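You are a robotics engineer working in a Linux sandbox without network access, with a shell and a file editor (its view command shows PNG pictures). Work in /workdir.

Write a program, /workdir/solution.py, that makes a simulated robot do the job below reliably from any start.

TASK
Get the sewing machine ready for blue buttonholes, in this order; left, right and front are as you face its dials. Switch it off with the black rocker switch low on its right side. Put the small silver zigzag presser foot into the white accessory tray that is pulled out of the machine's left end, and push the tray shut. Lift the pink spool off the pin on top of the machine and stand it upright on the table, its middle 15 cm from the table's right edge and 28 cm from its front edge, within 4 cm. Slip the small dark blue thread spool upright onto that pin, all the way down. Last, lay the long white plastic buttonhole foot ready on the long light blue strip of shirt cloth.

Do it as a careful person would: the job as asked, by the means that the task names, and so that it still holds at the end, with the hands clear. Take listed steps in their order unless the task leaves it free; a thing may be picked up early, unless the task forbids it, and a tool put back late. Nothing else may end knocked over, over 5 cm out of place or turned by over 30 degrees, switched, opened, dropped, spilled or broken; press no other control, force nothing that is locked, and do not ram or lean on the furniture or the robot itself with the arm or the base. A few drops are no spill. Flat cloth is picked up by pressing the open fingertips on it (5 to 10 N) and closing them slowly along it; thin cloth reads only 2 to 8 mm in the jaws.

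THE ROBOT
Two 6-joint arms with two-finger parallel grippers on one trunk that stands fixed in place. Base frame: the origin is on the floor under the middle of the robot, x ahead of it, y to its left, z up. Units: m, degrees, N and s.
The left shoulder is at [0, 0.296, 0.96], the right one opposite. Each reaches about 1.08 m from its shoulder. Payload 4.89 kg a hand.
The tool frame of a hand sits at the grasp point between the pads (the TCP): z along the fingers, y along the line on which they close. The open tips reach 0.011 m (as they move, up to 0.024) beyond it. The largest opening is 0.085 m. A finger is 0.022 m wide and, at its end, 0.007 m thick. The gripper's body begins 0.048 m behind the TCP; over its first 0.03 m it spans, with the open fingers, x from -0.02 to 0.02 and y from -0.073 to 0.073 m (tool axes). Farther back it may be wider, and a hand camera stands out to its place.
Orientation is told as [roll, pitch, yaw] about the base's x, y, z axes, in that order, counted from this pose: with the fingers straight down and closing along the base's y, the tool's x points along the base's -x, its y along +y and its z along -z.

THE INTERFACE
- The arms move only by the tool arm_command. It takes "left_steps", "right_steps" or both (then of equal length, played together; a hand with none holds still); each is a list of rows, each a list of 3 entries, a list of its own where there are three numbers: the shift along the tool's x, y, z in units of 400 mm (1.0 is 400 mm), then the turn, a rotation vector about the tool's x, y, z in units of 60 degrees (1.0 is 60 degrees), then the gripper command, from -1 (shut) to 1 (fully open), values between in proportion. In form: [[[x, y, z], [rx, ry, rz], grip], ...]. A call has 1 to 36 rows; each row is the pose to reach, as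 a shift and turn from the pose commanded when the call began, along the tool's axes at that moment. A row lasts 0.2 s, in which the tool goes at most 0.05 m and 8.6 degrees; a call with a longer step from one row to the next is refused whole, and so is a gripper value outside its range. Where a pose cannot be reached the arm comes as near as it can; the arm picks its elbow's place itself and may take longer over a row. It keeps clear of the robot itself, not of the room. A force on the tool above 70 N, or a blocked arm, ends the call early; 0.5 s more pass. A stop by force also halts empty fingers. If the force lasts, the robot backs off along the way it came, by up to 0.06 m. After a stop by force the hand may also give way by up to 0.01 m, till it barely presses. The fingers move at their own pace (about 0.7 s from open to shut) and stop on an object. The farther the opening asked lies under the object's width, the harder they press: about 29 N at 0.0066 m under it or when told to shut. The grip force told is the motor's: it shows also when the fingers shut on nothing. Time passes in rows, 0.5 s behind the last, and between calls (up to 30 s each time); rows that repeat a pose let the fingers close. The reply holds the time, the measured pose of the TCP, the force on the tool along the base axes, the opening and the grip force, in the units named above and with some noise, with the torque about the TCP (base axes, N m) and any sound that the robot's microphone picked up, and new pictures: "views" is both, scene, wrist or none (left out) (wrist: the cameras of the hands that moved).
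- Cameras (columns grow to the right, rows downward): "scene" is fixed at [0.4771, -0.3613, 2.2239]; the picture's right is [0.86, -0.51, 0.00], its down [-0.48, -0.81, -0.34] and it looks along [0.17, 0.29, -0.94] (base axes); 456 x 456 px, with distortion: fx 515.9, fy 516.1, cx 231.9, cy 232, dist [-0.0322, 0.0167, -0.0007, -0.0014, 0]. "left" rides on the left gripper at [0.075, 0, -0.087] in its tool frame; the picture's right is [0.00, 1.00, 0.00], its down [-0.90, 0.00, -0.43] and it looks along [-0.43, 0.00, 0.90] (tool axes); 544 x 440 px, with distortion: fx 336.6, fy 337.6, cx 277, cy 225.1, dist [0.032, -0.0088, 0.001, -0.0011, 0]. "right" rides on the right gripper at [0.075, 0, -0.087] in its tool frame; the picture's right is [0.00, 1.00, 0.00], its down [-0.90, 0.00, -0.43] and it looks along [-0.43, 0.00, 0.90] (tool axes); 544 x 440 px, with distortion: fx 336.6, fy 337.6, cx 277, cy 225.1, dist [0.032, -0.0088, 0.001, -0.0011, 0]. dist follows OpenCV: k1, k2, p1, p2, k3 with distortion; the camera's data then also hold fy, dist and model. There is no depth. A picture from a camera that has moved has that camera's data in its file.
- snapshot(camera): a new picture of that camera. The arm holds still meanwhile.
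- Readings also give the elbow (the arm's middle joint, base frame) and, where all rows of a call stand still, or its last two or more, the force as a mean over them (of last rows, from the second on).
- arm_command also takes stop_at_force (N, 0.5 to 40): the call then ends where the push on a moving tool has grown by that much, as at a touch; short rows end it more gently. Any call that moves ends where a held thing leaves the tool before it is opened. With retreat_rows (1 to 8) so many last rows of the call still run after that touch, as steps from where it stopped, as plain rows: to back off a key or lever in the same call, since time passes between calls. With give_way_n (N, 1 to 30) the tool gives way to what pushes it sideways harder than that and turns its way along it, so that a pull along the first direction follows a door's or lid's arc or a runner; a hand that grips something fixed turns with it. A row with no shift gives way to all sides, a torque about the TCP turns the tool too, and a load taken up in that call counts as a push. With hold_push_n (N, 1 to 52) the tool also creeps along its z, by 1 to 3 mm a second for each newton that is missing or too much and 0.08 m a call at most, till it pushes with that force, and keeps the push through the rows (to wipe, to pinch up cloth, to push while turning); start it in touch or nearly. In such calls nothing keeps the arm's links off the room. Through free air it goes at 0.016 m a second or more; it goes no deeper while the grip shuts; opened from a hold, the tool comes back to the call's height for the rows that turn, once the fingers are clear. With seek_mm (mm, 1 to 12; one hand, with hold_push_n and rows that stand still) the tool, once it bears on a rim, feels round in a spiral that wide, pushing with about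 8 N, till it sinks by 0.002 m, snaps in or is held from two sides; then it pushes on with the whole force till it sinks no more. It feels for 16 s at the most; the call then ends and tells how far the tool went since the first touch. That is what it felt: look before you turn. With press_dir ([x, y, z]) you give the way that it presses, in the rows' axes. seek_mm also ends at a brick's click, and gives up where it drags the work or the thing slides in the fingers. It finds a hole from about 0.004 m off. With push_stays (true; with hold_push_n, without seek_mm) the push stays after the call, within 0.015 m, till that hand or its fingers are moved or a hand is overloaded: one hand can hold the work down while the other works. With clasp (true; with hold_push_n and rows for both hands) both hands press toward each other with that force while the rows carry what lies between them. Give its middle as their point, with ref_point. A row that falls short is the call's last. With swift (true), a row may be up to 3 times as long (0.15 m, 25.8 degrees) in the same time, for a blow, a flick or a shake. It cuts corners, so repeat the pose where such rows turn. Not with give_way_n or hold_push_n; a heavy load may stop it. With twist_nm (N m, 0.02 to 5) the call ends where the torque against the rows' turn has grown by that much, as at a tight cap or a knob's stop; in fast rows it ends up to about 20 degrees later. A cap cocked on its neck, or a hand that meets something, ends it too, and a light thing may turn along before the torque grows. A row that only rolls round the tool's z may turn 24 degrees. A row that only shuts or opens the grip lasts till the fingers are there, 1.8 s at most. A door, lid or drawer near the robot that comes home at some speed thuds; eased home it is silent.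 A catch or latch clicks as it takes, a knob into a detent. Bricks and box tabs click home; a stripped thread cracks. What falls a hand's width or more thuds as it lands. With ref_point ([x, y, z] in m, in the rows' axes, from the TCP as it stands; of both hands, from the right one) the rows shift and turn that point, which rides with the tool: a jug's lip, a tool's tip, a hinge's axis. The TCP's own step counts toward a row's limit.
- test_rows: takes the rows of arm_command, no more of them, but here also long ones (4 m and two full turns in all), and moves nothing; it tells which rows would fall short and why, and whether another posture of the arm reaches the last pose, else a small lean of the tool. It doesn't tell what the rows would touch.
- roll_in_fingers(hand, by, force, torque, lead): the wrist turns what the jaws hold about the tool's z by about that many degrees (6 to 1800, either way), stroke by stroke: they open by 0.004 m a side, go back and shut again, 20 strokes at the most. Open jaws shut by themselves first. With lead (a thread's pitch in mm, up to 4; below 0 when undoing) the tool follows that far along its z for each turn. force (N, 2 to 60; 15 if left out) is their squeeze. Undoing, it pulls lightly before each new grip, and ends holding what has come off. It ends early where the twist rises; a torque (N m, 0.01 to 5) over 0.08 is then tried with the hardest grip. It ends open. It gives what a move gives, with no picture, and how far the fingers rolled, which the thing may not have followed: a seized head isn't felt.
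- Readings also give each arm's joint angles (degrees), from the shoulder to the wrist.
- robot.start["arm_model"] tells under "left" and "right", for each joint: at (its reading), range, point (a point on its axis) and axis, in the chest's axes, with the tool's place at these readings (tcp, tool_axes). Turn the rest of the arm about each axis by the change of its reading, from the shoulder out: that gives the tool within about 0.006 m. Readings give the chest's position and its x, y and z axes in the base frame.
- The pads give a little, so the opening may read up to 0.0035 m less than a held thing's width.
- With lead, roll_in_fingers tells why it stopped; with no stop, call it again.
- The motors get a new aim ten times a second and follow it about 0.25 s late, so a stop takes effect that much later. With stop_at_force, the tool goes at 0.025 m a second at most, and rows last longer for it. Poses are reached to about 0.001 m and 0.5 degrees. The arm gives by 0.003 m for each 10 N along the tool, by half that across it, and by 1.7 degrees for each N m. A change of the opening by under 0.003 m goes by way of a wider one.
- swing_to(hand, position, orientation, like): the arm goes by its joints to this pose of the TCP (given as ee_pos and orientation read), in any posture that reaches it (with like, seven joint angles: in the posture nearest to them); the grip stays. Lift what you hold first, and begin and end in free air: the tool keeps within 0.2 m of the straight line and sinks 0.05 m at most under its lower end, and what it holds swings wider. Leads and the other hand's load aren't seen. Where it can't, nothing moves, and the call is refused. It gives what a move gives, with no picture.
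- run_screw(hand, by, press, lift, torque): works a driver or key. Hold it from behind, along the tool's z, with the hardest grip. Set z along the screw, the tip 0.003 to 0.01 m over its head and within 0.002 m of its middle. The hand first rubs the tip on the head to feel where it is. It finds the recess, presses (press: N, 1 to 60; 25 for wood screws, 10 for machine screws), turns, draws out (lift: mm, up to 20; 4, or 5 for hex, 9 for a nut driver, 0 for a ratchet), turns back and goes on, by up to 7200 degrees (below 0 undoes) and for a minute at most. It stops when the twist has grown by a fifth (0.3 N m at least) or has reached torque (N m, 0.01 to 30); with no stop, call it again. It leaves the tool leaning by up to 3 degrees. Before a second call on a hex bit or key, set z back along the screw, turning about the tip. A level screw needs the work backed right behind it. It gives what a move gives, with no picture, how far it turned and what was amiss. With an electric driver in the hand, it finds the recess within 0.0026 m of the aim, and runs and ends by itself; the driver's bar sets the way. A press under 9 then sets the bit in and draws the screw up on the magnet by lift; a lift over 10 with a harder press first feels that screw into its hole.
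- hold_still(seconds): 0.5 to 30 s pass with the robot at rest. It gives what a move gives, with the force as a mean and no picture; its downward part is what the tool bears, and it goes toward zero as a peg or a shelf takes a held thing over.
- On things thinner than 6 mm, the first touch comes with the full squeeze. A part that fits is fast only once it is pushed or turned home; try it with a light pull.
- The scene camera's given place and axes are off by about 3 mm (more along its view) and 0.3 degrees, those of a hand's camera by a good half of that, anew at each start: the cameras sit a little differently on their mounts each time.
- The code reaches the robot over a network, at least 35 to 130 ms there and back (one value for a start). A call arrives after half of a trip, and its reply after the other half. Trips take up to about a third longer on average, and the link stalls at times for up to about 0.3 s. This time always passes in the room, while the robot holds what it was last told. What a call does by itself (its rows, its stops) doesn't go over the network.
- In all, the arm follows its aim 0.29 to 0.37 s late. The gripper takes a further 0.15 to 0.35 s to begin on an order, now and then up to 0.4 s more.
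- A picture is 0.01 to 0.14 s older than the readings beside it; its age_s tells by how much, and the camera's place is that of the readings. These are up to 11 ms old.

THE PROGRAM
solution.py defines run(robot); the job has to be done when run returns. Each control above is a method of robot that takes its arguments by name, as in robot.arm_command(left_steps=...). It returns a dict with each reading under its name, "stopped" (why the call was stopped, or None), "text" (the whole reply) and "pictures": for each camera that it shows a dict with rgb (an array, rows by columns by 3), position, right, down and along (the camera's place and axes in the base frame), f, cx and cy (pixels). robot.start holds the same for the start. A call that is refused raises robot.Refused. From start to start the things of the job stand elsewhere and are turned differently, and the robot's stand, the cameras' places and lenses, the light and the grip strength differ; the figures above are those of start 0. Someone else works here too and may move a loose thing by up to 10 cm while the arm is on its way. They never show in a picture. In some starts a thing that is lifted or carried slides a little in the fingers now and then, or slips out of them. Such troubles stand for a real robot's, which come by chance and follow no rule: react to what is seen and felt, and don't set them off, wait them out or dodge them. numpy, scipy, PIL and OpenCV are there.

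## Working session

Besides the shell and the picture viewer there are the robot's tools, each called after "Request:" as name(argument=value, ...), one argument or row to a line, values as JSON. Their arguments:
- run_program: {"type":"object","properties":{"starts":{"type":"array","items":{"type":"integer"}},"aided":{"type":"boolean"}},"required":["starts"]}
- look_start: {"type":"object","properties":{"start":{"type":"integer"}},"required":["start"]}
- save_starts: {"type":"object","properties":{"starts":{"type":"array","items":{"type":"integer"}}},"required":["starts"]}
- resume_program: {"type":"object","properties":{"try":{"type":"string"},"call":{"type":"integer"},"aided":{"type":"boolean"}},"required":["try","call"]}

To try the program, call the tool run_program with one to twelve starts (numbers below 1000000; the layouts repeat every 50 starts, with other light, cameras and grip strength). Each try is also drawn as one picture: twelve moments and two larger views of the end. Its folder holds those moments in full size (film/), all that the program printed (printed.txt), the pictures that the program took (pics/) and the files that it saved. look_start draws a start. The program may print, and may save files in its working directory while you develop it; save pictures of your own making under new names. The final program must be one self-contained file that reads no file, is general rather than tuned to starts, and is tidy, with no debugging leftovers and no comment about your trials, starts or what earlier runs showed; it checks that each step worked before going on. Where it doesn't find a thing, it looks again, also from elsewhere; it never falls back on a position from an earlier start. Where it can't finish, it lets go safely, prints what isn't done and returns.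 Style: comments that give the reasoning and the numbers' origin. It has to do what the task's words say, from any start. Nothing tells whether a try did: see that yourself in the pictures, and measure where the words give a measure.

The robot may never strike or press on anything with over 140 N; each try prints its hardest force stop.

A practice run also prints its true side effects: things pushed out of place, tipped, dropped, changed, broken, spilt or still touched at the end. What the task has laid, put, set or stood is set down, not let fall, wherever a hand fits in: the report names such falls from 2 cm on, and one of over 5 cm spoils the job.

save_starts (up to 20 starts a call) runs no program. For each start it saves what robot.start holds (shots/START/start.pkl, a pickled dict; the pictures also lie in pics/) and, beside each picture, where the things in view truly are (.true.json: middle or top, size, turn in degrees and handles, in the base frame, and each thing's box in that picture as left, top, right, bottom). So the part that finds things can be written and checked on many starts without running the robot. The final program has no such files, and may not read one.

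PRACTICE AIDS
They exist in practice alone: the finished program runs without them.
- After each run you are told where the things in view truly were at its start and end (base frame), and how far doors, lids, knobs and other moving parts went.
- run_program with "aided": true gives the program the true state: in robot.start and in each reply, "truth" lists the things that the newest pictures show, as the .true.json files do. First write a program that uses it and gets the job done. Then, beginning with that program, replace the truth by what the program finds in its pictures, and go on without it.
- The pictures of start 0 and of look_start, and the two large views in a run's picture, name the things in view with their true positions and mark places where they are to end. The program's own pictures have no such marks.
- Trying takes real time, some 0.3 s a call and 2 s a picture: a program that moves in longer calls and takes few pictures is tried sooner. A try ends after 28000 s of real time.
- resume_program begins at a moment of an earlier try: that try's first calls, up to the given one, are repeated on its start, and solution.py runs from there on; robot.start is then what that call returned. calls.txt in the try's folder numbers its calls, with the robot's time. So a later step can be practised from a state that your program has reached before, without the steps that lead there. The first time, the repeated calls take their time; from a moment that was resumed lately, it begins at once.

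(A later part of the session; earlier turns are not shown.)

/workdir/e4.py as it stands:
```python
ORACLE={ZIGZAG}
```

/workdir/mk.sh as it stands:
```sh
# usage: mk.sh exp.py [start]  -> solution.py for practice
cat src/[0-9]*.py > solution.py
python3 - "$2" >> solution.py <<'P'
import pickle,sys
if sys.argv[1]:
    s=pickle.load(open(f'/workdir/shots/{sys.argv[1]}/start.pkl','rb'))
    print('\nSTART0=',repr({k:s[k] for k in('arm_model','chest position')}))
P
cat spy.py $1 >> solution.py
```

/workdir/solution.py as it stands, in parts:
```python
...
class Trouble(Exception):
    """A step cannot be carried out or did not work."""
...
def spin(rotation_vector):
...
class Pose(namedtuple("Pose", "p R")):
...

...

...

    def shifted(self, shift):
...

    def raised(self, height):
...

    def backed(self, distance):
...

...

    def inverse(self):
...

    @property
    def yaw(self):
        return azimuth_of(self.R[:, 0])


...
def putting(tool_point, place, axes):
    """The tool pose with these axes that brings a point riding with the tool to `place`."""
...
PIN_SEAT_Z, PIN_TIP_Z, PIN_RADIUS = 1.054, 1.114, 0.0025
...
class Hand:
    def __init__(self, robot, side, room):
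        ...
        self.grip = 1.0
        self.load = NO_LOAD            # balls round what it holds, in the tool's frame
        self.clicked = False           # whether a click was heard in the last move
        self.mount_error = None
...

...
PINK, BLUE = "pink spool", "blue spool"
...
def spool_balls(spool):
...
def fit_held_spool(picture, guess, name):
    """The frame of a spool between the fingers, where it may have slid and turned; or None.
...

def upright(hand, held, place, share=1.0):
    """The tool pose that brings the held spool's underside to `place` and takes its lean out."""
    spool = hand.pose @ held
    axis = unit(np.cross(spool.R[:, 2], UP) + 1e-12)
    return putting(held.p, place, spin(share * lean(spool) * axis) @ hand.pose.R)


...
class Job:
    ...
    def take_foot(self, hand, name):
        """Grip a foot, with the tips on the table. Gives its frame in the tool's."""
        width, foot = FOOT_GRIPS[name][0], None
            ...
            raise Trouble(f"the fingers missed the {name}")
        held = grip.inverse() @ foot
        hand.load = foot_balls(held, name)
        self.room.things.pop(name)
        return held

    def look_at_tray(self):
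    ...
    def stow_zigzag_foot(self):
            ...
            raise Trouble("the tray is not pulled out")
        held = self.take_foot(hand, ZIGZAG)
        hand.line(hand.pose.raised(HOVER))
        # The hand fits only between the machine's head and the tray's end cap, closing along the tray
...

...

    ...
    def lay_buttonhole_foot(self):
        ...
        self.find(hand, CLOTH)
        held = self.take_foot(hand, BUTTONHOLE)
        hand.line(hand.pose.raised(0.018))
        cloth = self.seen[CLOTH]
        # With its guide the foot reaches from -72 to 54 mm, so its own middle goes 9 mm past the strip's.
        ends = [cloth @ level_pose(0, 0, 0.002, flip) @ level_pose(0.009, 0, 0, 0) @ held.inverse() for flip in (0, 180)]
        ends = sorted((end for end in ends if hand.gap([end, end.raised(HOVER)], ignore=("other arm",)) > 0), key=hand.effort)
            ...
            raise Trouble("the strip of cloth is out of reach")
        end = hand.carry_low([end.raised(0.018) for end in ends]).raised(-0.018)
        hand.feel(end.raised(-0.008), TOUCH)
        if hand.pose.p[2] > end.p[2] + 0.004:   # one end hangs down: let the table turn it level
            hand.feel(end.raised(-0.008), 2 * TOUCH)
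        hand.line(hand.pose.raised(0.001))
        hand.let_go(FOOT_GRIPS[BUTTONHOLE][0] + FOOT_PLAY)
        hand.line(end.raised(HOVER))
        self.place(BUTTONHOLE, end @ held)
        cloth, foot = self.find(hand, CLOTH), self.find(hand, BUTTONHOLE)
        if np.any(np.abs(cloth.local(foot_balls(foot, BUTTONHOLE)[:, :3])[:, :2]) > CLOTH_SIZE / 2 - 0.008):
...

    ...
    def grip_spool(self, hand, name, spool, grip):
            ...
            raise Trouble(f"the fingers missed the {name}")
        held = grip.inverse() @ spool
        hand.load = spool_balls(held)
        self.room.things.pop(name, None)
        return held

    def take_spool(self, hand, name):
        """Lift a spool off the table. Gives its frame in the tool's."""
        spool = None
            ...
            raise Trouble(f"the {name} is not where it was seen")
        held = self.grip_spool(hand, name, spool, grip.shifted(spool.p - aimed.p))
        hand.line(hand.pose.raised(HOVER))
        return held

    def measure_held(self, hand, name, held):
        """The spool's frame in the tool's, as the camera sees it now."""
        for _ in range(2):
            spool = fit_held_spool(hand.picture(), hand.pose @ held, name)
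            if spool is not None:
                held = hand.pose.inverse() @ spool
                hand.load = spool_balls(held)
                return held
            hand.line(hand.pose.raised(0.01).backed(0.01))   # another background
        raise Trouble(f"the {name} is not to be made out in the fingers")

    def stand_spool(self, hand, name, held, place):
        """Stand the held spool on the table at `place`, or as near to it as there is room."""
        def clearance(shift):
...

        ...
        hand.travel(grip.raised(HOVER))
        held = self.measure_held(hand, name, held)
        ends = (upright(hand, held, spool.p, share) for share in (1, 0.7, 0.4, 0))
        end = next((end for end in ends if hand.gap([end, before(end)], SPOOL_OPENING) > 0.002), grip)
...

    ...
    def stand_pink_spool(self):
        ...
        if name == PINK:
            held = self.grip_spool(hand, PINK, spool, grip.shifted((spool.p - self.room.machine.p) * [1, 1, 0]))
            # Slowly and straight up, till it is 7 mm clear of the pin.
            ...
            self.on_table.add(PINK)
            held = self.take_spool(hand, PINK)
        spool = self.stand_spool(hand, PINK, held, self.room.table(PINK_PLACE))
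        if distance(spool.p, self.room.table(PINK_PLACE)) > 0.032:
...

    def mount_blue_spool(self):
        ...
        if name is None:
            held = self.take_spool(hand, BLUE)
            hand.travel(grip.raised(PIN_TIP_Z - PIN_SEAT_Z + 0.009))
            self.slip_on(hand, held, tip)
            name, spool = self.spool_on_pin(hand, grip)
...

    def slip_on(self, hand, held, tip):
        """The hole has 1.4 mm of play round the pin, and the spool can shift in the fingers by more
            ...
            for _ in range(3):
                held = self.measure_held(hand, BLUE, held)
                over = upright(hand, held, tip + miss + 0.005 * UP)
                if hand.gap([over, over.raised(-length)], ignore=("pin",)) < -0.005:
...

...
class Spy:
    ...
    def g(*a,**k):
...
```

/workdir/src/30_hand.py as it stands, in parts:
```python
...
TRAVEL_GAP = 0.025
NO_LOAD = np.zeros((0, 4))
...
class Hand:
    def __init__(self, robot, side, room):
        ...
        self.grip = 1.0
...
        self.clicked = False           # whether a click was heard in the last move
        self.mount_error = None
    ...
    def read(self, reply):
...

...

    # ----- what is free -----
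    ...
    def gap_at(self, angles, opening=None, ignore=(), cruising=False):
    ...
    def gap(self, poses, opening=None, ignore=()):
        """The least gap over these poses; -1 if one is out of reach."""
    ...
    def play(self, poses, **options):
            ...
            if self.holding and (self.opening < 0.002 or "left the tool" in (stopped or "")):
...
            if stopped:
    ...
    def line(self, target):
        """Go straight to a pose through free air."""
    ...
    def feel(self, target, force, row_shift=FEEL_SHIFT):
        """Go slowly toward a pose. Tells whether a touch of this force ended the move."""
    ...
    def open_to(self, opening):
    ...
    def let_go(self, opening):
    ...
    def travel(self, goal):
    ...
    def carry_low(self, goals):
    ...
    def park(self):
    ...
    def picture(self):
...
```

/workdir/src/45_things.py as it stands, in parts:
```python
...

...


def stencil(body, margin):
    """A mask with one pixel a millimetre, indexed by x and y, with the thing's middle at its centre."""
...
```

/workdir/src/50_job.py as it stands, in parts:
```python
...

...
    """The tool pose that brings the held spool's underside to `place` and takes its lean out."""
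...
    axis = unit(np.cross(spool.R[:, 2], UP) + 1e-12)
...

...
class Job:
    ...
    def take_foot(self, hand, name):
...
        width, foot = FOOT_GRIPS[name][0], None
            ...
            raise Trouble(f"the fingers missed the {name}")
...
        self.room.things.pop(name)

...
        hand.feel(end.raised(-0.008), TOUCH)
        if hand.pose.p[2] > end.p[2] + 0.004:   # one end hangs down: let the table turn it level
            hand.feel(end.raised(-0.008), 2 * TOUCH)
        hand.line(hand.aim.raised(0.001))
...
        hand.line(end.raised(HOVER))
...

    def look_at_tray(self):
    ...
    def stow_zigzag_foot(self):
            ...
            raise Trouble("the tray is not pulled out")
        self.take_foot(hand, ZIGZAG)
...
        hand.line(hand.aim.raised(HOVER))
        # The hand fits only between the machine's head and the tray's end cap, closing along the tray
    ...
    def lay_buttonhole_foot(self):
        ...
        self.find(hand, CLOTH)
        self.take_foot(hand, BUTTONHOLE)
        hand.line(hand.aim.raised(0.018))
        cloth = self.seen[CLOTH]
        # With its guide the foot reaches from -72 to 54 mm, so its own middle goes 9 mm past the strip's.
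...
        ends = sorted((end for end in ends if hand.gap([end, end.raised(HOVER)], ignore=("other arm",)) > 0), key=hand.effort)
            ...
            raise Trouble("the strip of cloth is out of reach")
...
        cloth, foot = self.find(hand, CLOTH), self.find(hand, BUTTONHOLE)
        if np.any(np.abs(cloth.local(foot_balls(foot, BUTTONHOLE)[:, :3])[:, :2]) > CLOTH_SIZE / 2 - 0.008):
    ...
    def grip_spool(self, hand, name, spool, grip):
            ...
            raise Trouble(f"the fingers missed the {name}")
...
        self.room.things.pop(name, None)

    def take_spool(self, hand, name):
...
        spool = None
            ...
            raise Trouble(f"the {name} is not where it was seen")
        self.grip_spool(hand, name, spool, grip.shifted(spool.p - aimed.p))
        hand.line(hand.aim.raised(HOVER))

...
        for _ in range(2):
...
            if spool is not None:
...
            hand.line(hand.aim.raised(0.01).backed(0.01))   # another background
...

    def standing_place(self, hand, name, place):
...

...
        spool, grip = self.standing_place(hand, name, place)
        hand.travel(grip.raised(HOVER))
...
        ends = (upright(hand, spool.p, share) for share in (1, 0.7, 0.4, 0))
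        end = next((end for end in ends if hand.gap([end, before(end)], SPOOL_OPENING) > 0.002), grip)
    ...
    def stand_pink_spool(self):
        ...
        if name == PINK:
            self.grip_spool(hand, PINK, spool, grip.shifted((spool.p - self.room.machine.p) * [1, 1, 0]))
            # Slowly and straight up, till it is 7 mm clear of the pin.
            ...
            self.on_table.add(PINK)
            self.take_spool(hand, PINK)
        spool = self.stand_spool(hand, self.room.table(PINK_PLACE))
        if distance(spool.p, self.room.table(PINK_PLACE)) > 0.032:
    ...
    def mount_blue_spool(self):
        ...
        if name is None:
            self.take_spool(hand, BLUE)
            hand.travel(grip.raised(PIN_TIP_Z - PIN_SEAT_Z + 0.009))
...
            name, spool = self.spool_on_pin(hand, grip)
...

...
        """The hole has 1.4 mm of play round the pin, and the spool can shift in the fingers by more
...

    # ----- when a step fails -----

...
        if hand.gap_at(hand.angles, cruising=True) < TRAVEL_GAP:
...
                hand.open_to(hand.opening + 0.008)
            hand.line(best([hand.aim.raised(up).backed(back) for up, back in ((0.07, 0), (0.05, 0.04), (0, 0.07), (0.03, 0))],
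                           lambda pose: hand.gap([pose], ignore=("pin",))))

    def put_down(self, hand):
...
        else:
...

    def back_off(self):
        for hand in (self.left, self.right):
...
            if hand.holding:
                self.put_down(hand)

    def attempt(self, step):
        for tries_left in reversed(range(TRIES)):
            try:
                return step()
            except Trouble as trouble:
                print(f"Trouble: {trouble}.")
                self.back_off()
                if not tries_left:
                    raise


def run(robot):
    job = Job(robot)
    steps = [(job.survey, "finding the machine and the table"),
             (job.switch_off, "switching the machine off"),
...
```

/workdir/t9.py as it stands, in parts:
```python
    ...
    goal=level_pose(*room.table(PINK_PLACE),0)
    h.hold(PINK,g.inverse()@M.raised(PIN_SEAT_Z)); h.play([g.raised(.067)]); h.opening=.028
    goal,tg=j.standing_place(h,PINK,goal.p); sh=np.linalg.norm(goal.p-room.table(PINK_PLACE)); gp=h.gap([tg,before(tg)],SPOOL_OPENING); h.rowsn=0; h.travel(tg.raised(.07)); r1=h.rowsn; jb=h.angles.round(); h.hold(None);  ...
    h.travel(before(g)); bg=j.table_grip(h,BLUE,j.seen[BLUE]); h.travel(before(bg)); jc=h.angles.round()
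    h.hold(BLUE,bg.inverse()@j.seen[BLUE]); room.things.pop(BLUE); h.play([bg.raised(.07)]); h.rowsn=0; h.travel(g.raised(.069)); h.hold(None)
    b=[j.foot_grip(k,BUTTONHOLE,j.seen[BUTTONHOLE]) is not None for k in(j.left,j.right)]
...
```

```bash
cd /workdir && python3 - <<'E'
p='src/30_hand.py'; s=open(p).read()
s=s.replace('''        self.load = NO_LOAD            # balls round what it holds, in the tool's frame
''','''        self.holding = None            # the name of what it holds,
        self.held = None               # that thing's frame in the tool's,
        self.load = NO_LOAD            # and balls round it
''')
s=s.replace('''    @property
    def holding(self):
        return len(self.load) > 0
''','''    def hold(self, name, held=None):
        self.holding, self.held = name, held
        self.load = thing_balls(name, held) if name else NO_LOAD
''')
s=s.replace('''                self.load = NO_LOAD
                raise Trouble("it slipped out of the fingers")''','''                name = self.holding
                self.hold(None)
                raise Trouble(f"the {name} slipped out of the fingers")''')
s=s.replace('''        self.load = NO_LOAD
        self.open_to(opening)''','''        self.hold(None)
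        self.open_to(opening)''')
open(p,'w').write(s)

p='src/45_things.py'; s=open(p).read()
s=s.replace('''def stencil(''','''def thing_balls(name, frame):
    return foot_balls(frame, name) if name in BODY else spool_balls(frame)


def stencil(''')
open(p,'w').write(s)

p='src/50_job.py'; s=open(p).read()
s=s.replace("foot_balls(frame, name) if name in BODY else spool_balls(frame)","thing_balls(name, frame)")
s=s.replace('''        """Grip a foot, with the tips on the table. Gives its frame in the tool's."""''','''        """Grip a foot, with the tips on the table."""''')
s=s.replace('''        held = grip.inverse() @ foot
        hand.load = foot_balls(held, name)
        self.room.things.pop(name)
        return held
''','''        hand.hold(name, grip.inverse() @ foot)
        self.room.things.pop(name)

    def lay_foot(self, hand, end):
        """From close above it, bring the tool down to `end` and leave the held foot there."""
        name, foot = hand.holding, end @ hand.held
        hand.feel(end.raised(-0.008), TOUCH)
        if hand.pose.p[2] > end.p[2] + 0.004:   # one end hangs down: let the table turn it level
            hand.feel(end.raised(-0.008), 2 * TOUCH)
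        hand.line(hand.aim.raised(0.001))
        hand.let_go(FOOT_GRIPS[name][0] + FOOT_PLAY)
        hand.line(end.raised(HOVER))
        self.place(name, foot)
''')
s=s.replace('''        held = self.take_foot(hand, ZIGZAG)
''','''        self.take_foot(hand, ZIGZAG)
        held = hand.held
''')
s=s.replace('''        held = self.take_foot(hand, BUTTONHOLE)
''','''        self.take_foot(hand, BUTTONHOLE)
''')
s=s.replace("@ held.inverse() for flip in (0, 180)]","@ hand.held.inverse() for flip in (0, 180)]")
s=s.replace('''        end = hand.carry_low([end.raised(0.018) for end in ends]).raised(-0.018)
        hand.feel(end.raised(-0.008), TOUCH)
        if hand.pose.p[2] > end.p[2] + 0.004:   # one end hangs down: let the table turn it level
            hand.feel(end.raised(-0.008), 2 * TOUCH)
        hand.line(hand.aim.raised(0.001))
        hand.let_go(FOOT_GRIPS[BUTTONHOLE][0] + FOOT_PLAY)
        hand.line(end.raised(HOVER))
        self.place(BUTTONHOLE, end @ held)
''','''        self.lay_foot(hand, hand.carry_low([end.raised(0.018) for end in ends]).raised(-0.018))
''')
s=s.replace('''        held = grip.inverse() @ spool
        hand.load = spool_balls(held)
        self.room.things.pop(name, None)
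        return held
''','''        hand.hold(name, grip.inverse() @ spool)
        self.room.things.pop(name, None)
''')
s=s.replace('''"""Lift a spool off the table. Gives its frame in the tool's."""''','''"""Lift a spool off the table."""''')
s=s.replace('''        held = self.grip_spool(hand, name, spool, grip.shifted(spool.p - aimed.p))
        hand.line(hand.aim.raised(HOVER))
        return held
''','''        self.grip_spool(hand, name, spool, grip.shifted(spool.p - aimed.p))
        hand.line(hand.aim.raised(HOVER))
''')
s=s.replace('''    def measure_held(self, hand, name, held):
        """The spool's frame in the tool's, as the camera sees it now."""
        for _ in range(2):
            spool = fit_held_spool(hand.picture(), hand.pose @ held, name)
            if spool is not None:
                held = hand.pose.inverse() @ spool
                hand.load = spool_balls(held)
                return held
            hand.line(hand.aim.raised(0.01).backed(0.01))   # another background
        raise Trouble(f"the {name} is not to be made out in the fingers")
''','''    def measure_held(self, hand):
        """See how the spool sits in the fingers now."""
        for _ in range(2):
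            spool = fit_held_spool(hand.picture(), hand.pose @ hand.held, hand.holding)
            if spool is not None:
                return hand.hold(hand.holding, hand.pose.inverse() @ spool)
            hand.line(hand.aim.raised(0.01).backed(0.01))   # another background
        raise Trouble(f"the {hand.holding} is not to be made out in the fingers")
''')
s=s.replace('''def upright(hand, held, place, share=1.0):''','''def upright(hand, place, share=1.0):''')
s=s.replace('''    spool = hand.pose @ held
''','''    spool = hand.pose @ hand.held
''')
s=s.replace("return putting(held.p, place, spin(share","return putting(hand.held.p, place, spin(share")
s=s.replace('''    def stand_spool(self, hand, name, held, place):
        spool, grip''','''    def stand_spool(self, hand, place):
        name = hand.holding
        spool, grip''')
s=s.replace('''        held = self.measure_held(hand, name, held)
        ends = (upright(hand, held, spool.p, share)''','''        self.measure_held(hand)
        ends = (upright(hand, spool.p, share)''')
s=s.replace("            held = self.grip_spool(hand, PINK","            self.grip_spool(hand, PINK")
s=s.replace("            held = self.take_spool(hand, PINK)","            self.take_spool(hand, PINK)")
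s=s.replace("self.stand_spool(hand, PINK, held, self.room.table(PINK_PLACE))","self.stand_spool(hand, self.room.table(PINK_PLACE))")
s=s.replace("            held = self.take_spool(hand, BLUE)","            self.take_spool(hand, BLUE)")
s=s.replace("self.slip_on(hand, held, tip)","self.slip_on(hand, tip)")
s=s.replace("def slip_on(self, hand, held, tip):","def slip_on(self, hand, tip):")
s=s.replace('''                held = self.measure_held(hand, BLUE, held)
                over = upright(hand, held, tip''','''                self.measure_held(hand)
                held, over = hand.held, upright(hand, tip''')
s=s[:s.index("    # ----- when a step fails -----")]+'''    # ----- when a step fails -----

    def rise(self, hand):
        """Take a hand that is among things up into free air."""
        if hand.gap_at(hand.angles, cruising=True) < TRAVEL_GAP:
            if not hand.holding and hand.grip == -1 and hand.opening > 0.002:
                hand.open_to(hand.opening + 0.008)
            hand.line(best([hand.aim.raised(up).backed(back) for up, back in ((0.07, 0), (0.05, 0.04), (0, 0.07), (0.03, 0))],
                           lambda pose: hand.gap([pose], ignore=("pin",))))

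    def put_down(self, hand):
        """Take the held thing back to its place on the table."""
        name = hand.holding
        if name in BODY:
            end = self.seen[name] @ hand.held.inverse()
            hand.travel(end.raised(HOVER))
            self.lay_foot(hand, end)
        else:
            self.stand_spool(hand, self.seen[name].p if name == BLUE else self.room.table(PINK_PLACE))

    def back_off(self):
        for hand in (self.left, self.right):
            self.rise(hand)
            if hand.holding:
                self.put_down(hand)

    def attempt(self, step):
        for tries_left in reversed(range(TRIES)):
            try:
                return step()
            except Trouble as trouble:
                print(f"Trouble: {trouble}.")
                self.back_off()
                if not tries_left:
                    raise


def run(robot):
    job = Job(robot)
    steps = [(job.survey, "finding the machine and the table"),
             (job.switch_off, "switching the machine off"),
             (job.stow_zigzag_foot, "putting the zigzag foot into the tray"),
             (job.shut_tray, "shutting the tray"),
             (job.stand_pink_spool, "standing the pink spool on the table"),
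             (job.mount_blue_spool, "slipping the blue spool onto the pin"),
             (job.lay_buttonhole_foot, "laying the buttonhole foot on the strip")]
    try:
        while steps:
            job.attempt(steps[0][0])
            steps.pop(0)
    except (Trouble, robot.Refused) as trouble:
        print(f"Stopped: {trouble}. Not done: {'; '.join(what for _, what in steps)}.")
    else:
        print("All steps are done.")
    for hand in (job.left, job.right):
        try:
            hand.park()
        except (Trouble, robot.Refused) as trouble:
            print(f"The {hand.side} arm stays where it is: {trouble}.")
'''
open(p,'w').write(s)
p='t9.py'; s=open(p).read()
s=s.replace("h.load=spool_balls(g.inverse()@M.raised(PIN_SEAT_Z))","h.hold(PINK,g.inverse()@M.raised(PIN_SEAT_Z))").replace("h.load=NO_LOAD","h.hold(None)").replace("h.load=spool_balls(bg.inverse()@j.seen[BLUE])","h.hold(BLUE,bg.inverse()@j.seen[BLUE])")
open(p,'w').write(s)
E
grep -n "held" src/50_job.py; python3 t9.py 1; bash mk.sh e4.py; python3 -m pyflakes solution.py 2>/dev/null | head; python3 -c "import ast;ast.parse(open('solution.py').read())"
```

```text
36:    """The tool pose that brings the held spool's underside to `place` and takes its lean out."""
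37:    spool = hand.pose @ hand.held
39:    return putting(hand.held.p, place, spin(share * lean(spool) * axis) @ hand.pose.R)
234:        """From close above it, bring the tool down to `end` and leave the held foot there."""
235:        name, foot = hand.holding, end @ hand.held
263:        held = hand.held
270:            return putting(held.p, tray([x, 0.303, z]), tray.R @ tool_axes(tilt, 0))
282:        if hand.pose(held.p)[2] > down + 0.004:
325:        ends = [cloth @ level_pose(0, 0, 0.002, flip) @ level_pose(0.009, 0, 0, 0) @ hand.held.inverse() for flip in (0, 180)]
398:    def measure_held(self, hand):
401:            spool = fit_held_spool(hand.picture(), hand.pose @ hand.held, hand.holding)
426:        self.measure_held(hand)
493:                self.measure_held(hand)
494:                held, over = hand.held, upright(hand, tip + miss + 0.005 * UP)
497:                near = np.linalg.norm(hand.pose(held.p) - over(held.p)) < 0.001
501:            if not hand.feel(over.raised(-0.017), TOUCH, 0.001) or hand.pose(held.p)[2] < PIN_TIP_Z - 0.006:
508:            if hand.pose(held.p)[2] < PIN_SEAT_Z + 0.002:
524:        """Take the held thing back to its place on the table."""
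527:            end = self.seen[name] @ hand.held.inverse()
1 [ 0.87 -0.03] True [True, True] right 52 24 11 [ 68. 146.  62. 156.] [ 41. 114.] [ 38. 100.] 16 15 14.2
```

Request:
run_program(
  starts=[0,2,3,4,5,6,7,9,13,20,21,38],
  aided=true,
)

```text
start 0: the program ran to its end; ended at 165 s after 77 calls; force stops 0; side effects: none; picture: runs/013_start0/film.png
truly, at the start (base frame, m): power switch middle [0.974, -0.249, 0.818], turned to 12.0 degrees (shut -12.0, open 12.0); zigzag presser foot middle [0.812, 0.082, 0.763], turned 63.0 degrees; accessory tray middle [0.971, 0.153, 0.812], slid to 0.1 (shut 0.0, open 0.1); thread spool middle [1.02, -0.176, 1.081], turned -59.0 degrees; table right end top [0.835, -0.06, 0.76], turned -90.0 degrees; thread spool middle [0.811, -0.159, 0.787], turned 156.0 degrees; spool pin top [1.02, -0.176, 1.054], turned -90.0 degrees; white buttonhole foot middle [0.755, -0.005, 0.764], turned -44.0 degrees; shirt placket strip middle [0.582, -0.035, 0.761]
truly, at the end (base frame, m): power switch middle [0.974, -0.249, 0.818], turned to 12.0 degrees (shut -12.0, open 12.0); zigzag presser foot middle [0.812, 0.082, 0.763], turned 63.0 degrees; accessory tray middle [0.971, 0.153, 0.812], slid to 0.1 (shut 0.0, open 0.1); thread spool middle [1.02, -0.176, 1.081], turned -59.0 degrees; table right end top [0.835, -0.06, 0.76], turned -90.0 degrees; thread spool middle [0.811, -0.159, 0.787], turned 156.0 degrees; spool pin top [1.02, -0.176, 1.054], turned -90.0 degrees; white buttonhole foot middle [0.755, -0.005, 0.764], turned -44.0 degrees; shirt placket strip middle [0.582, -0.035, 0.761]
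truly, parts that move: power switch turns from -12 (shut) to 12 (open) degrees: 12 at the start, 12 to 12 on the way, 12 at the end; accessory tray slides from 0 (shut) to 100 (open) mm: 100 at the start, 100 to 100 on the way, 100 at the end; winder spindle turns from 0 (shut) to 360 (open) degrees: -0 at the start, -0 to -0 on the way, -0 at the end; bobbin winder slides from 0 (shut) to 10 (open) mm: 0 at the start, 0 to 0 on the way, 0 at the end; stitch dial turns from -100 (shut) to 100 (open) degrees: -60 at the start, -60 to -60 on the way, -60 at the end; thread tension dial turns from -50 (shut) to 50 (open) degrees: -0 at the start, -0 to -0 on the way, -0 at the end; hand wheel turns from 0 (shut) to 360 (open) degrees: 0 at the start, 0 to 0 on the way, 0 at the end; stitch length dial turns from -90 (shut) to 90 (open) degrees: 45 at the start, 45 to 45 on the way, 45 at the end
t: row 28, 29, 30 (row 28: joint 6 at its end (1 is at the shoulder); short by 0.001 m and 70.0 degrees; another posture of the arm reaches the last pose)
Trouble: the right arm cannot follow the way.
  47 99.4 l 8 [0.45, 0.2787, 1.2802] [0.1, -34.7, 0.1] F [-0.3, -0.1, -1.0] w 0.0852  survey
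  48 snapshot left survey
  50 104.5 r 16 [0.4505, -0.2393, 1.2797] [0.1, -35.1, 0.1] F [-0.9, 0.4, -1.4] w 0.0852  survey
  51 snapshot right survey
   = fit_machine P[1.018, -0.1759, 0.0] yaw 0.1 lean [0.0, 0.0] 0.1s
  53 114.8 l 8 [0.4191, 0.4093, 1.2182] [0.0, -0.1, -0.2] F [0.2, 0.0, 0.5] w 0.0852  survey
  55 119.0 r 12 [0.783, -0.1487, 1.2077] [-0.1, -29.9, -0.2] F [0.4, 0.7, 0.1] w 0.0852  survey
  56 snapshot right survey
   = fit_machine P[1.0197, -0.1761, 0.0] yaw 0.1 lean [0.0, 0.0] 0.1s
  58 125.2 r 16 [0.6699, -0.1539, 1.1573] [0.1, 0.1, 90.0] F [0.5, 0.6, 0.7] w 0.0852  survey
  59 snapshot right survey
  60 TEST right hand would fall short: row 28, 29, 30 (row 28: joint 6 at its end (1 is at the shoulder); short by 0.001 m and 70.0 degrees; another posture of the arm reaches the last pose)
Trouble: the right arm cannot follow the way.
  62 130.5 l 8 [0.4516, 0.2783, 1.279] [0.2, -34.7, 0.1] F [0.1, -0.3, 0.7] w 0.0852  survey
  63 snapshot left survey
  65 135.7 r 16 [0.4504, -0.2405, 1.2801] [0.1, -35.0, 0.0] F [0.3, -0.4, 0.0] w 0.0852  survey
  66 snapshot right survey
   = fit_machine P[1.0185, -0.1766, 0.0] yaw 0.2 lean [0.0, 0.0] 0.1s
  68 146.8 l 8 [0.4181, 0.4077, 1.2171] [0.0, -0.3, -0.2] F [1.1, -0.3, 0.6] w 0.0852  survey
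  70 151.2 r 12 [0.783, -0.1507, 1.2114] [0.1, -30.1, -0.2] F [-0.5, -0.5, -0.3] w 0.0852  survey
  71 snapshot right survey
   = fit_machine P[1.0197, -0.1757, 0.0] yaw 0.2 lean [0.0, 0.0] 0.1s
  73 157.4 r 16 [0.6692, -0.1519, 1.1565] [-0.1, 0.1, 90.0] F [-0.1, 0.5, 0.5] w 0.0852  survey
  74 snapshot right survey
  75 TEST right hand would fall short: row 28, 29, 30 (row 28: joint 6 at its end (1 is at the shoulder); short by 0.001 m and 70.0 degrees; another posture of the arm reaches the last pose)
Trouble: the right arm cannot follow the way.
Stopped: the right arm cannot follow the way. Not done: finding the machine and the table; switching the machine off; putting the zigzag foot into the tray; shutting the tray; standing the pink spool on the table; slipping the blue spool onto the pin; laying the buttonhole foot on the strip.
  77 165.1 r 15 [0.4194, -0.4064, 1.2205] [-0.3, 0.0, 0.0] F [-0.2, 0.3, 0.2] w 0.0852

start 2: the program ran to its end; ended at 160 s after 77 calls; force stops 0; side effects: none; picture: runs/013_start2/film.png
truly, at the start (base frame, m): power switch middle [0.774, -0.049, 0.818], turned to 12.0 degrees (shut -12.0, open 12.0); zigzag presser foot middle [0.495, 0.269, 0.763], turned 3.0 degrees; accessory tray top [0.779, 0.312, 0.782], turned -90.0 degrees; accessory tray middle [0.771, 0.354, 0.812], slid to 0.1 (shut 0.0, open 0.1); thread spool middle [0.82, 0.024, 1.081], turned -59.0 degrees; table right end top [0.635, 0.14, 0.76], turned -90.0 degrees; thread spool middle [0.505, 0.044, 0.787], turned -83.0 degrees; spool pin top [0.82, 0.024, 1.054], turned -90.0 degrees; white buttonhole foot middle [0.621, 0.221, 0.764], turned 106.0 degrees; shirt placket strip middle [0.382, 0.165, 0.761]; thread tension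 dial middle [0.734, 0.163, 1.008], turned to -0.0 degrees (shut -50.0, open 50.0); reverse key middle [0.737, 0.225, 0.972], slid to -0.0 (shut 0.0, open 0.003); start and stop key middle [0.737, 0.225, 0.946], slid to -0.0 (shut 0.0, open 0.003); stitch dial middle [0.731, 0.004, 1.0], turned to -60.0 degrees (shut -100.0, open 100.0); winder spindle middle [0.776, -0.006, 1.06], turned to -0.0 degrees (shut 0.0, open 360.0); bobbin winder middle [0.776, 0.001, 1.056], slid to 0.0 (shut 0.0, open 0.01)
truly, at the end (base frame, m): power switch middle [0.774, -0.049, 0.818], turned to 12.0 degrees (shut -12.0, open 12.0); zigzag presser foot middle [0.495, 0.269, 0.763], turned 3.0 degrees; accessory tray top [0.779, 0.312, 0.782], turned -90.0 degrees; accessory tray middle [0.771, 0.354, 0.812], slid to 0.1 (shut 0.0, open 0.1); thread spool middle [0.82, 0.024, 1.081], turned -59.0 degrees; table right end top [0.635, 0.14, 0.76], turned -90.0 degrees; thread spool middle [0.505, 0.044, 0.787], turned -83.0 degrees; spool pin top [0.82, 0.024, 1.054], turned -90.0 degrees; white buttonhole foot middle [0.621, 0.221, 0.764], turned 106.0 degrees; shirt placket strip middle [0.382, 0.165, 0.761]; reverse key middle [0.737, 0.225, 0.972], slid to -0.0 (shut 0.0, open 0.003)
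truly, parts that move: power switch turns from -12 (shut) to 12 (open) degrees: 12 at the start, 12 to 12 on the way, 12 at the end; accessory tray slides from 0 (shut) to 100 (open) mm: 100 at the start, 100 to 100 on the way, 100 at the end; thread tension dial turns from -50 (shut) to 50 (open) degrees: -0 at the start, -0 to -0 on the way, -0 at the end; reverse key slides from 0 (shut) to 3 (open) mm: -0 at the start, -0 to -0 on the way, -0 at the end; start and stop key slides from 0 (shut) to 3 (open) mm: -0 at the start, -0 to -0 on the way, -0 at the end; stitch dial turns from -100 (shut) to 100 (open) degrees: -60 at the start, -60 to -60 on the way, -60 at the end; winder spindle turns from 0 (shut) to 360 (open) degrees: -0 at the start, -0 to -0 on the way, -0 at the end; bobbin winder slides from 0 (shut) to 10 (open) mm: 0 at the start, 0 to 0 on the way, 0 at the end
short: row 28, 29, 30 (row 28: joint 6 at its end (1 is at the shoulder); short by 0.001 m and 47.0 degrees; another posture of the arm reaches the last pose)
Trouble: the right arm cannot follow the way.
  47 95.8 l 8 [0.4494, 0.2791, 1.2804] [0.0, -34.7, 0.1] F [-0.6, 0.1, 0.3] w 0.0853  survey
  48 snapshot left survey
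  50 100.8 r 16 [0.451, -0.2404, 1.2809] [-0.1, -34.7, 0.0] F [0.3, 0.3, 0.1] w 0.0854  survey
  51 snapshot right survey
   = fit_machine P[0.8193, 0.0254, 0.0] yaw 0.3 lean [0.0, 0.0] 0.1s
  53 111.6 l 8 [0.4204, 0.4096, 1.218] [0.0, -0.1, -0.3] F [-0.6, -0.1, -0.4] w 0.0853  survey
  55 115.5 r 11 [0.5814, 0.0536, 1.2083] [-0.1, -30.1, 0.1] F [0.7, -0.1, 1.3] w 0.0854  survey
  56 snapshot right survey
   = fit_machine P[0.8197, 0.0248, 0.0] yaw 0.2 lean [0.0, 0.0] 0.1s
  58 121.2 r 16 [0.4694, 0.0466, 1.157] [0.2, 0.0, 90.2] F [-0.5, 0.1, 0.0] w 0.0854  survey
  59 snapshot right survey
  60 TEST right hand would fall short: row 28, 29, 30 (row 28: joint 6 at its end (1 is at the shoulder); short by 0.001 m and 47.0 degrees; another posture of the arm reaches the last pose)
Trouble: the right arm cannot follow the way.
  62 126.9 l 8 [0.4488, 0.2804, 1.281] [0.3, -35.1, -0.1] F [-0.1, -0.1, -0.2] w 0.0853  survey
  63 snapshot left survey
  65 132.0 r 16 [0.4502, -0.2396, 1.281] [0.1, -35.1, -0.1] F [-0.1, 0.1, 0.1] w 0.0854  survey
  66 snapshot right survey
   = fit_machine P[0.8191, 0.0252, 0.0] yaw 0.3 lean [0.0, 0.0] 0.1s
  68 142.2 l 8 [0.4191, 0.4087, 1.2181] [-0.3, -0.2, 0.0] F [-0.8, 0.0, 0.3] w 0.0853  survey
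  70 146.3 r 11 [0.5811, 0.0523, 1.2097] [0.0, -30.1, 0.1] F [1.0, -0.9, -0.9] w 0.0854  survey
  71 snapshot right survey
   = fit_machine P[0.8196, 0.0248, 0.0] yaw 0.3 lean [0.0, 0.0] 0.1s
  73 152.6 r 16 [0.4705, 0.0465, 1.1574] [0.0, -0.1, 89.9] F [-0.1, 0.2, 0.6] w 0.0854  survey
  74 snapshot right survey
  75 TEST right hand would fall short: row 28, 29, 30 (row 28: joint 6 at its end (1 is at the shoulder); short by 0.001 m and 47.0 degrees; another posture of the arm reaches the last pose)
Trouble: the right arm cannot follow the way.
Stopped: the right arm cannot follow the way. Not done: finding the machine and the table; switching the machine off; putting the zigzag foot into the tray; shutting the tray; standing the pink spool on the table; slipping the blue spool onto the pin; laying the buttonhole foot on the strip.
  77 159.8 r 16 [0.4195, -0.4073, 1.2195] [0.2, 0.0, 0.1] F [-0.2, 0.8, -0.4] w 0.0854

start 3: the program ran to its end; ended at 167 s after 77 calls; force stops 0; side effects: none; picture: runs/013_start3/film.png
truly, at the start (base frame, m): power switch middle [0.874, 0.051, 0.818], turned to 12.0 degrees (shut -12.0, open 12.0); zigzag presser foot middle [0.611, 0.359, 0.763], turned 163.0 degrees; accessory tray top [0.879, 0.412, 0.782], turned -90.0 degrees; accessory tray middle [0.871, 0.454, 0.812], slid to 0.1 (shut 0.0, open 0.1); thread spool middle [0.92, 0.124, 1.081], turned -59.0 degrees; table right end top [0.735, 0.24, 0.76], turned -90.0 degrees; thread spool middle [0.602, 0.184, 0.787], turned 48.0 degrees; white buttonhole foot middle [0.692, 0.305, 0.764], turned 14.0 degrees; shirt placket strip middle [0.482, 0.265, 0.761]
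truly, at the end (base frame, m): power switch middle [0.874, 0.051, 0.818], turned to 12.0 degrees (shut -12.0, open 12.0); zigzag presser foot middle [0.611, 0.359, 0.763], turned 163.0 degrees; accessory tray top [0.879, 0.412, 0.782], turned -90.0 degrees; accessory tray middle [0.871, 0.454, 0.812], slid to 0.1 (shut 0.0, open 0.1); thread spool middle [0.92, 0.124, 1.081], turned -59.0 degrees; table right end top [0.735, 0.24, 0.76], turned -90.0 degrees; thread spool middle [0.602, 0.184, 0.787], turned 48.0 degrees; spool pin top [0.92, 0.124, 1.054], turned -90.0 degrees; white buttonhole foot middle [0.692, 0.305, 0.764], turned 14.0 degrees; shirt placket strip middle [0.482, 0.265, 0.761]
truly, parts that move: power switch turns from -12 (shut) to 12 (open) degrees: 12 at the start, 12 to 12 on the way, 12 at the end; accessory tray slides from 0 (shut) to 100 (open) mm: 100 at the start, 100 to 100 on the way, 100 at the end; winder spindle turns from 0 (shut) to 360 (open) degrees: -0 at the start, -0 to -0 on the way, -0 at the end; bobbin winder slides from 0 (shut) to 10 (open) mm: 0 at the start, 0 to 0 on the way, 0 at the end; stitch dial turns from -100 (shut) to 100 (open) degrees: -60 at the start, -60 to -60 on the way, -60 at the end; thread tension dial turns from -50 (shut) to 50 (open) degrees: -0 at the start, -0 to -0 on the way, -0 at the end; hand wheel turns from 0 (shut) to 360 (open) degrees: 0 at the start, 0 to 0 on the way, 0 at the end; stitch length dial turns from -90 (shut) to 90 (open) degrees: 45 at the start, 45 to 45 on the way, 45 at the end
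 short: row 28, 29, 30 (row 28: joint 6 at its end (1 is at the shoulder); short by 0.002 m and 46.0 degrees; another posture of the arm reaches the last pose)
Trouble: the right arm cannot follow the way.
  47 99.3 l 8 [0.4497, 0.2797, 1.2802] [0.3, -34.7, -0.2] F [0.1, 0.5, -0.3] w 0.0853  survey
  48 snapshot left survey
  50 104.3 r 16 [0.4495, -0.2404, 1.2795] [0.3, -35.2, 0.1] F [-0.2, 0.0, -0.3] w 0.0852  survey
  51 snapshot right survey
   = fit_machine P[0.9201, 0.1245, 0.0] yaw 0.4 lean [0.0, 0.0] 0.1s
  53 115.3 l 8 [0.4193, 0.4079, 1.2194] [0.0, -0.3, 0.0] F [0.4, -0.8, 0.4] w 0.0853  survey
  55 120.4 r 15 [0.6849, 0.1516, 1.2074] [-0.1, -29.9, 0.2] F [-0.2, 0.5, 0.0] w 0.0852  survey
  56 snapshot right survey
   = fit_machine P[0.9203, 0.1242, 0.0] yaw 0.1 lean [0.0, 0.0] 0.1s
  58 126.2 r 16 [0.5701, 0.1475, 1.1568] [0.1, -0.2, 89.9] F [0.6, -0.1, 0.4] w 0.0852  survey
  59 snapshot right survey
  60 TEST right hand would fall short: row 28, 29, 30 (row 28: joint 6 at its end (1 is at the shoulder); short by 0.002 m and 46.0 degrees; another posture of the arm reaches the last pose)
Trouble: the right arm cannot follow the way.
  62 131.9 l 8 [0.4518, 0.2792, 1.2797] [0.1, -35.1, -0.3] F [0.3, 1.1, 0.0] w 0.0853  survey
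  63 snapshot left survey
  65 137.0 r 16 [0.4504, -0.2393, 1.2825] [-0.2, -35.0, 0.1] F [0.9, -0.4, 0.7] w 0.0852  survey
  66 snapshot right survey
   = fit_machine P[0.9209, 0.1246, 0.0] yaw 0.4 lean [0.0, 0.0] 0.2s
  68 148.0 l 8 [0.4181, 0.408, 1.2188] [0.1, -0.2, -0.1] F [0.1, 0.2, -0.4] w 0.0853  survey
  70 152.6 r 15 [0.6849, 0.1504, 1.2093] [-0.1, -30.2, -0.1] F [0.3, -0.1, -1.0] w 0.0852  survey
  71 snapshot right survey
   = fit_machine P[0.9203, 0.124, 0.0] yaw 0.1 lean [0.0, 0.0] 0.1s
  73 158.6 r 16 [0.5699, 0.147, 1.1583] [0.0, -0.1, 90.3] F [0.2, 0.1, 0.2] w 0.0852  survey
  74 snapshot right survey
  75 TEST right hand would fall short: row 28, 29, 30 (row 28: joint 6 at its end (1 is at the shoulder); short by 0.002 m and 46.0 degrees; another posture of the arm reaches the last pose)
Trouble: the right arm cannot follow the way.
Stopped: the right arm cannot follow the way. Not done: finding the machine and the table; switching the machine off; putting the zigzag foot into the tray; shutting the tray; standing the pink spool on the table; slipping the blue spool onto the pin; laying the buttonhole foot on the strip.
  77 166.8 r 19 [0.4176, -0.4076, 1.2202] [-0.2, 0.0, 0.0] F [0.3, 0.7, 0.1] w 0.0852

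start 4: the program ran to its end; ended at 163 s after 77 calls; force stops 0; side effects: none; picture: runs/013_start4/film.png
truly, at the start (base frame, m): power switch middle [0.774, -0.099, 0.818], turned to 12.0 degrees (shut -12.0, open 12.0); zigzag presser foot middle [0.469, 0.261, 0.763], turned 127.0 degrees; accessory tray top [0.779, 0.262, 0.782], turned -90.0 degrees; accessory tray middle [0.771, 0.304, 0.812], slid to 0.1 (shut 0.0, open 0.1); thread spool middle [0.82, -0.026, 1.081], turned -59.0 degrees; table right end top [0.635, 0.09, 0.76], turned -90.0 degrees; thread spool middle [0.535, 0.048, 0.787], turned -60.0 degrees; spool pin top [0.82, -0.026, 1.054], turned -90.0 degrees; white buttonhole foot middle [0.61, 0.138, 0.764], turned 129.0 degrees; shirt placket strip middle [0.382, 0.115, 0.761]; stitch dial middle [0.731, -0.046, 1.0], turned to -60.0 degrees (shut -100.0, open 100.0); winder spindle middle [0.776, -0.056, 1.06], turned to -0.0 degrees (shut 0.0, open 360.0); bobbin winder middle [0.776, -0.049, 1.056], slid to 0.0 (shut 0.0, open 0.01)
truly, at the end (base frame, m): power switch middle [0.774, -0.099, 0.818], turned to 12.0 degrees (shut -12.0, open 12.0); zigzag presser foot middle [0.469, 0.261, 0.763], turned 127.0 degrees; accessory tray top [0.779, 0.262, 0.782], turned -90.0 degrees; accessory tray middle [0.771, 0.304, 0.812], slid to 0.1 (shut 0.0, open 0.1); thread spool middle [0.82, -0.026, 1.081], turned -59.0 degrees; table right end top [0.635, 0.09, 0.76], turned -90.0 degrees; thread spool middle [0.535, 0.048, 0.787], turned -60.0 degrees; spool pin top [0.82, -0.026, 1.054], turned -90.0 degrees; white buttonhole foot middle [0.61, 0.138, 0.764], turned 129.0 degrees; shirt placket strip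 middle [0.382, 0.115, 0.761]
truly, parts that move: power switch turns from -12 (shut) to 12 (open) degrees: 12 at the start, 12 to 12 on the way, 12 at the end; accessory tray slides from 0 (shut) to 100 (open) mm: 100 at the start, 100 to 100 on the way, 100 at the end; stitch dial turns from -100 (shut) to 100 (open) degrees: -60 at the start, -60 to -60 on the way, -60 at the end; winder spindle turns from 0 (shut) to 360 (open) degrees: -0 at the start, -0 to -0 on the way, -0 at the end; bobbin winder slides from 0 (shut) to 10 (open) mm: 0 at the start, 0 to 0 on the way, 0 at the end; thread tension dial turns from -50 (shut) to 50 (open) degrees: -0 at the start, -0 to -0 on the way, -0 at the end; reverse key slides from 0 (shut) to 3 (open) mm: -0 at the start, -0 to -0 on the way, -0 at the end; hand wheel turns from 0 (shut) to 360 (open) degrees: 0 at the start, 0 to 0 on the way, 0 at the end
row 28, 29, 30 (row 28: joint 6 at its end (1 is at the shoulder); short by 0.001 m and 50.0 degrees; another posture of the arm reaches the last pose)
Trouble: the right arm cannot follow the way.
  47 97.4 l 8 [0.4488, 0.2799, 1.2804] [0.4, -35.0, -0.1] F [0.0, -0.3, 0.5] w 0.0851  survey
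  48 snapshot left survey
  50 102.6 r 16 [0.4511, -0.2399, 1.2795] [0.3, -35.0, -0.3] F [-0.2, -0.2, 0.5] w 0.0851  survey
  51 snapshot right survey
   = fit_machine P[0.8197, -0.0253, 0.0] yaw 0.2 lean [0.0, 0.0] 0.1s
  53 113.3 l 8 [0.4186, 0.407, 1.2176] [-0.2, 0.1, 0.0] F [-0.6, -0.6, 0.7] w 0.0851  survey
  55 117.4 r 10 [0.5846, 0.0022, 1.2091] [-0.4, -30.2, 0.1] F [0.1, 0.2, -0.1] w 0.0851  survey
  56 snapshot right survey
   = fit_machine P[0.8195, -0.0255, 0.0] yaw 0.2 lean [0.0, 0.0] 0.1s
  58 123.9 r 16 [0.4684, -0.0038, 1.1566] [0.0, 0.0, 90.0] F [-0.2, 0.4, -0.2] w 0.0851  survey
  59 snapshot right survey
  60 TEST right hand would fall short: row 28, 29, 30 (row 28: joint 6 at its end (1 is at the shoulder); short by 0.001 m and 50.0 degrees; another posture of the arm reaches the last pose)
Trouble: the right arm cannot follow the way.
  62 129.9 l 8 [0.4505, 0.2791, 1.2796] [0.2, -34.7, -0.1] F [0.4, 0.3, -0.4] w 0.0851  survey
  63 snapshot left survey
  65 135.2 r 16 [0.4502, -0.24, 1.2814] [-0.2, -35.1, 0.2] F [0.4, -0.2, -0.3] w 0.0851  survey
  66 snapshot right survey
   = fit_machine P[0.8195, -0.0256, 0.0] yaw 0.2 lean [0.0, 0.0] 0.1s
  68 145.7 l 8 [0.4195, 0.4087, 1.2207] [0.0, -0.1, -0.3] F [0.6, 0.1, 0.4] w 0.0851  survey
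  70 149.8 r 10 [0.5813, 0.0005, 1.2101] [0.0, -30.0, 0.2] F [1.0, 0.9, -1.1] w 0.0851  survey
  71 snapshot right survey
   = fit_machine P[0.8197, -0.0257, 0.0] yaw 0.2 lean [0.0, 0.0] 0.1s
  73 156.5 r 16 [0.4704, -0.0019, 1.1572] [0.1, -0.1, 90.1] F [-1.1, 0.1, 0.1] w 0.0851  survey
  74 snapshot right survey
  75 TEST right hand would fall short: row 28, 29, 30 (row 28: joint 6 at its end (1 is at the shoulder); short by 0.001 m and 50.0 degrees; another posture of the arm reaches the last pose)
Trouble: the right arm cannot follow the way.
Stopped: the right arm cannot follow the way. Not done: finding the machine and the table; switching the machine off; putting the zigzag foot into the tray; shutting the tray; standing the pink spool on the table; slipping the blue spool onto the pin; laying the buttonhole foot on the strip.
  77 163.4 r 15 [0.4177, -0.4077, 1.2201] [0.1, 0.0, 0.1] F [-0.3, -0.1, 0.6] w 0.0851

start 5: the program ran to its end; ended at 164 s after 77 calls; force stops 0; side effects: none; picture: runs/013_start5/film.png
truly, at the start (base frame, m): power switch middle [0.774, -0.049, 0.818], turned to 12.0 degrees (shut -12.0, open 12.0); zigzag presser foot middle [0.646, 0.333, 0.763], turned 159.0 degrees; accessory tray top [0.779, 0.312, 0.782], turned -90.0 degrees; accessory tray middle [0.771, 0.354, 0.812], slid to 0.1 (shut 0.0, open 0.1); thread spool middle [0.82, 0.024, 1.081], turned -59.0 degrees; table right end top [0.635, 0.14, 0.76], turned -90.0 degrees; thread spool middle [0.515, 0.063, 0.787], turned 41.0 degrees; spool pin top [0.82, 0.024, 1.054], turned -90.0 degrees; white buttonhole foot middle [0.563, 0.222, 0.764], turned 97.0 degrees; shirt placket strip middle [0.382, 0.165, 0.761]
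truly, at the end (base frame, m): zigzag presser foot middle [0.646, 0.333, 0.763], turned 159.0 degrees; accessory tray top [0.779, 0.312, 0.782], turned -90.0 degrees; accessory tray middle [0.771, 0.354, 0.812], slid to 0.1 (shut 0.0, open 0.1); thread spool middle [0.82, 0.024, 1.081], turned -59.0 degrees; table right end top [0.635, 0.14, 0.76], turned -90.0 degrees; thread spool middle [0.515, 0.063, 0.787], turned 41.0 degrees; spool pin top [0.82, 0.024, 1.054], turned -90.0 degrees; white buttonhole foot middle [0.563, 0.222, 0.764], turned 97.0 degrees; shirt placket strip middle [0.382, 0.165, 0.761]; reverse key middle [0.737, 0.225, 0.972], slid to -0.0 (shut 0.0, open 0.003)
truly, parts that move: power switch turns from -12 (shut) to 12 (open) degrees: 12 at the start, 12 to 12 on the way, 12 at the end; accessory tray slides from 0 (shut) to 100 (open) mm: 100 at the start, 100 to 100 on the way, 100 at the end; thread tension dial turns from -50 (shut) to 50 (open) degrees: -0 at the start, -0 to -0 on the way, -0 at the end; reverse key slides from 0 (shut) to 3 (open) mm: -0 at the start, -0 to -0 on the way, -0 at the end; start and stop key slides from 0 (shut) to 3 (open) mm: -0 at the start, -0 to -0 on the way, -0 at the end; winder spindle turns from 0 (shut) to 360 (open) degrees: -0 at the start, -0 to -0 on the way, -0 at the end; bobbin winder slides from 0 (shut) to 10 (open) mm: 0 at the start, 0 to 0 on the way, 0 at the end; stitch dial turns from -100 (shut) to 100 (open) degrees: -60 at the start, -60 to -60 on the way, -60 at the end
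ulder); short by 0.001 m and 47.0 degrees; another posture of the arm reaches the last pose)
Trouble: the right arm cannot follow the way.
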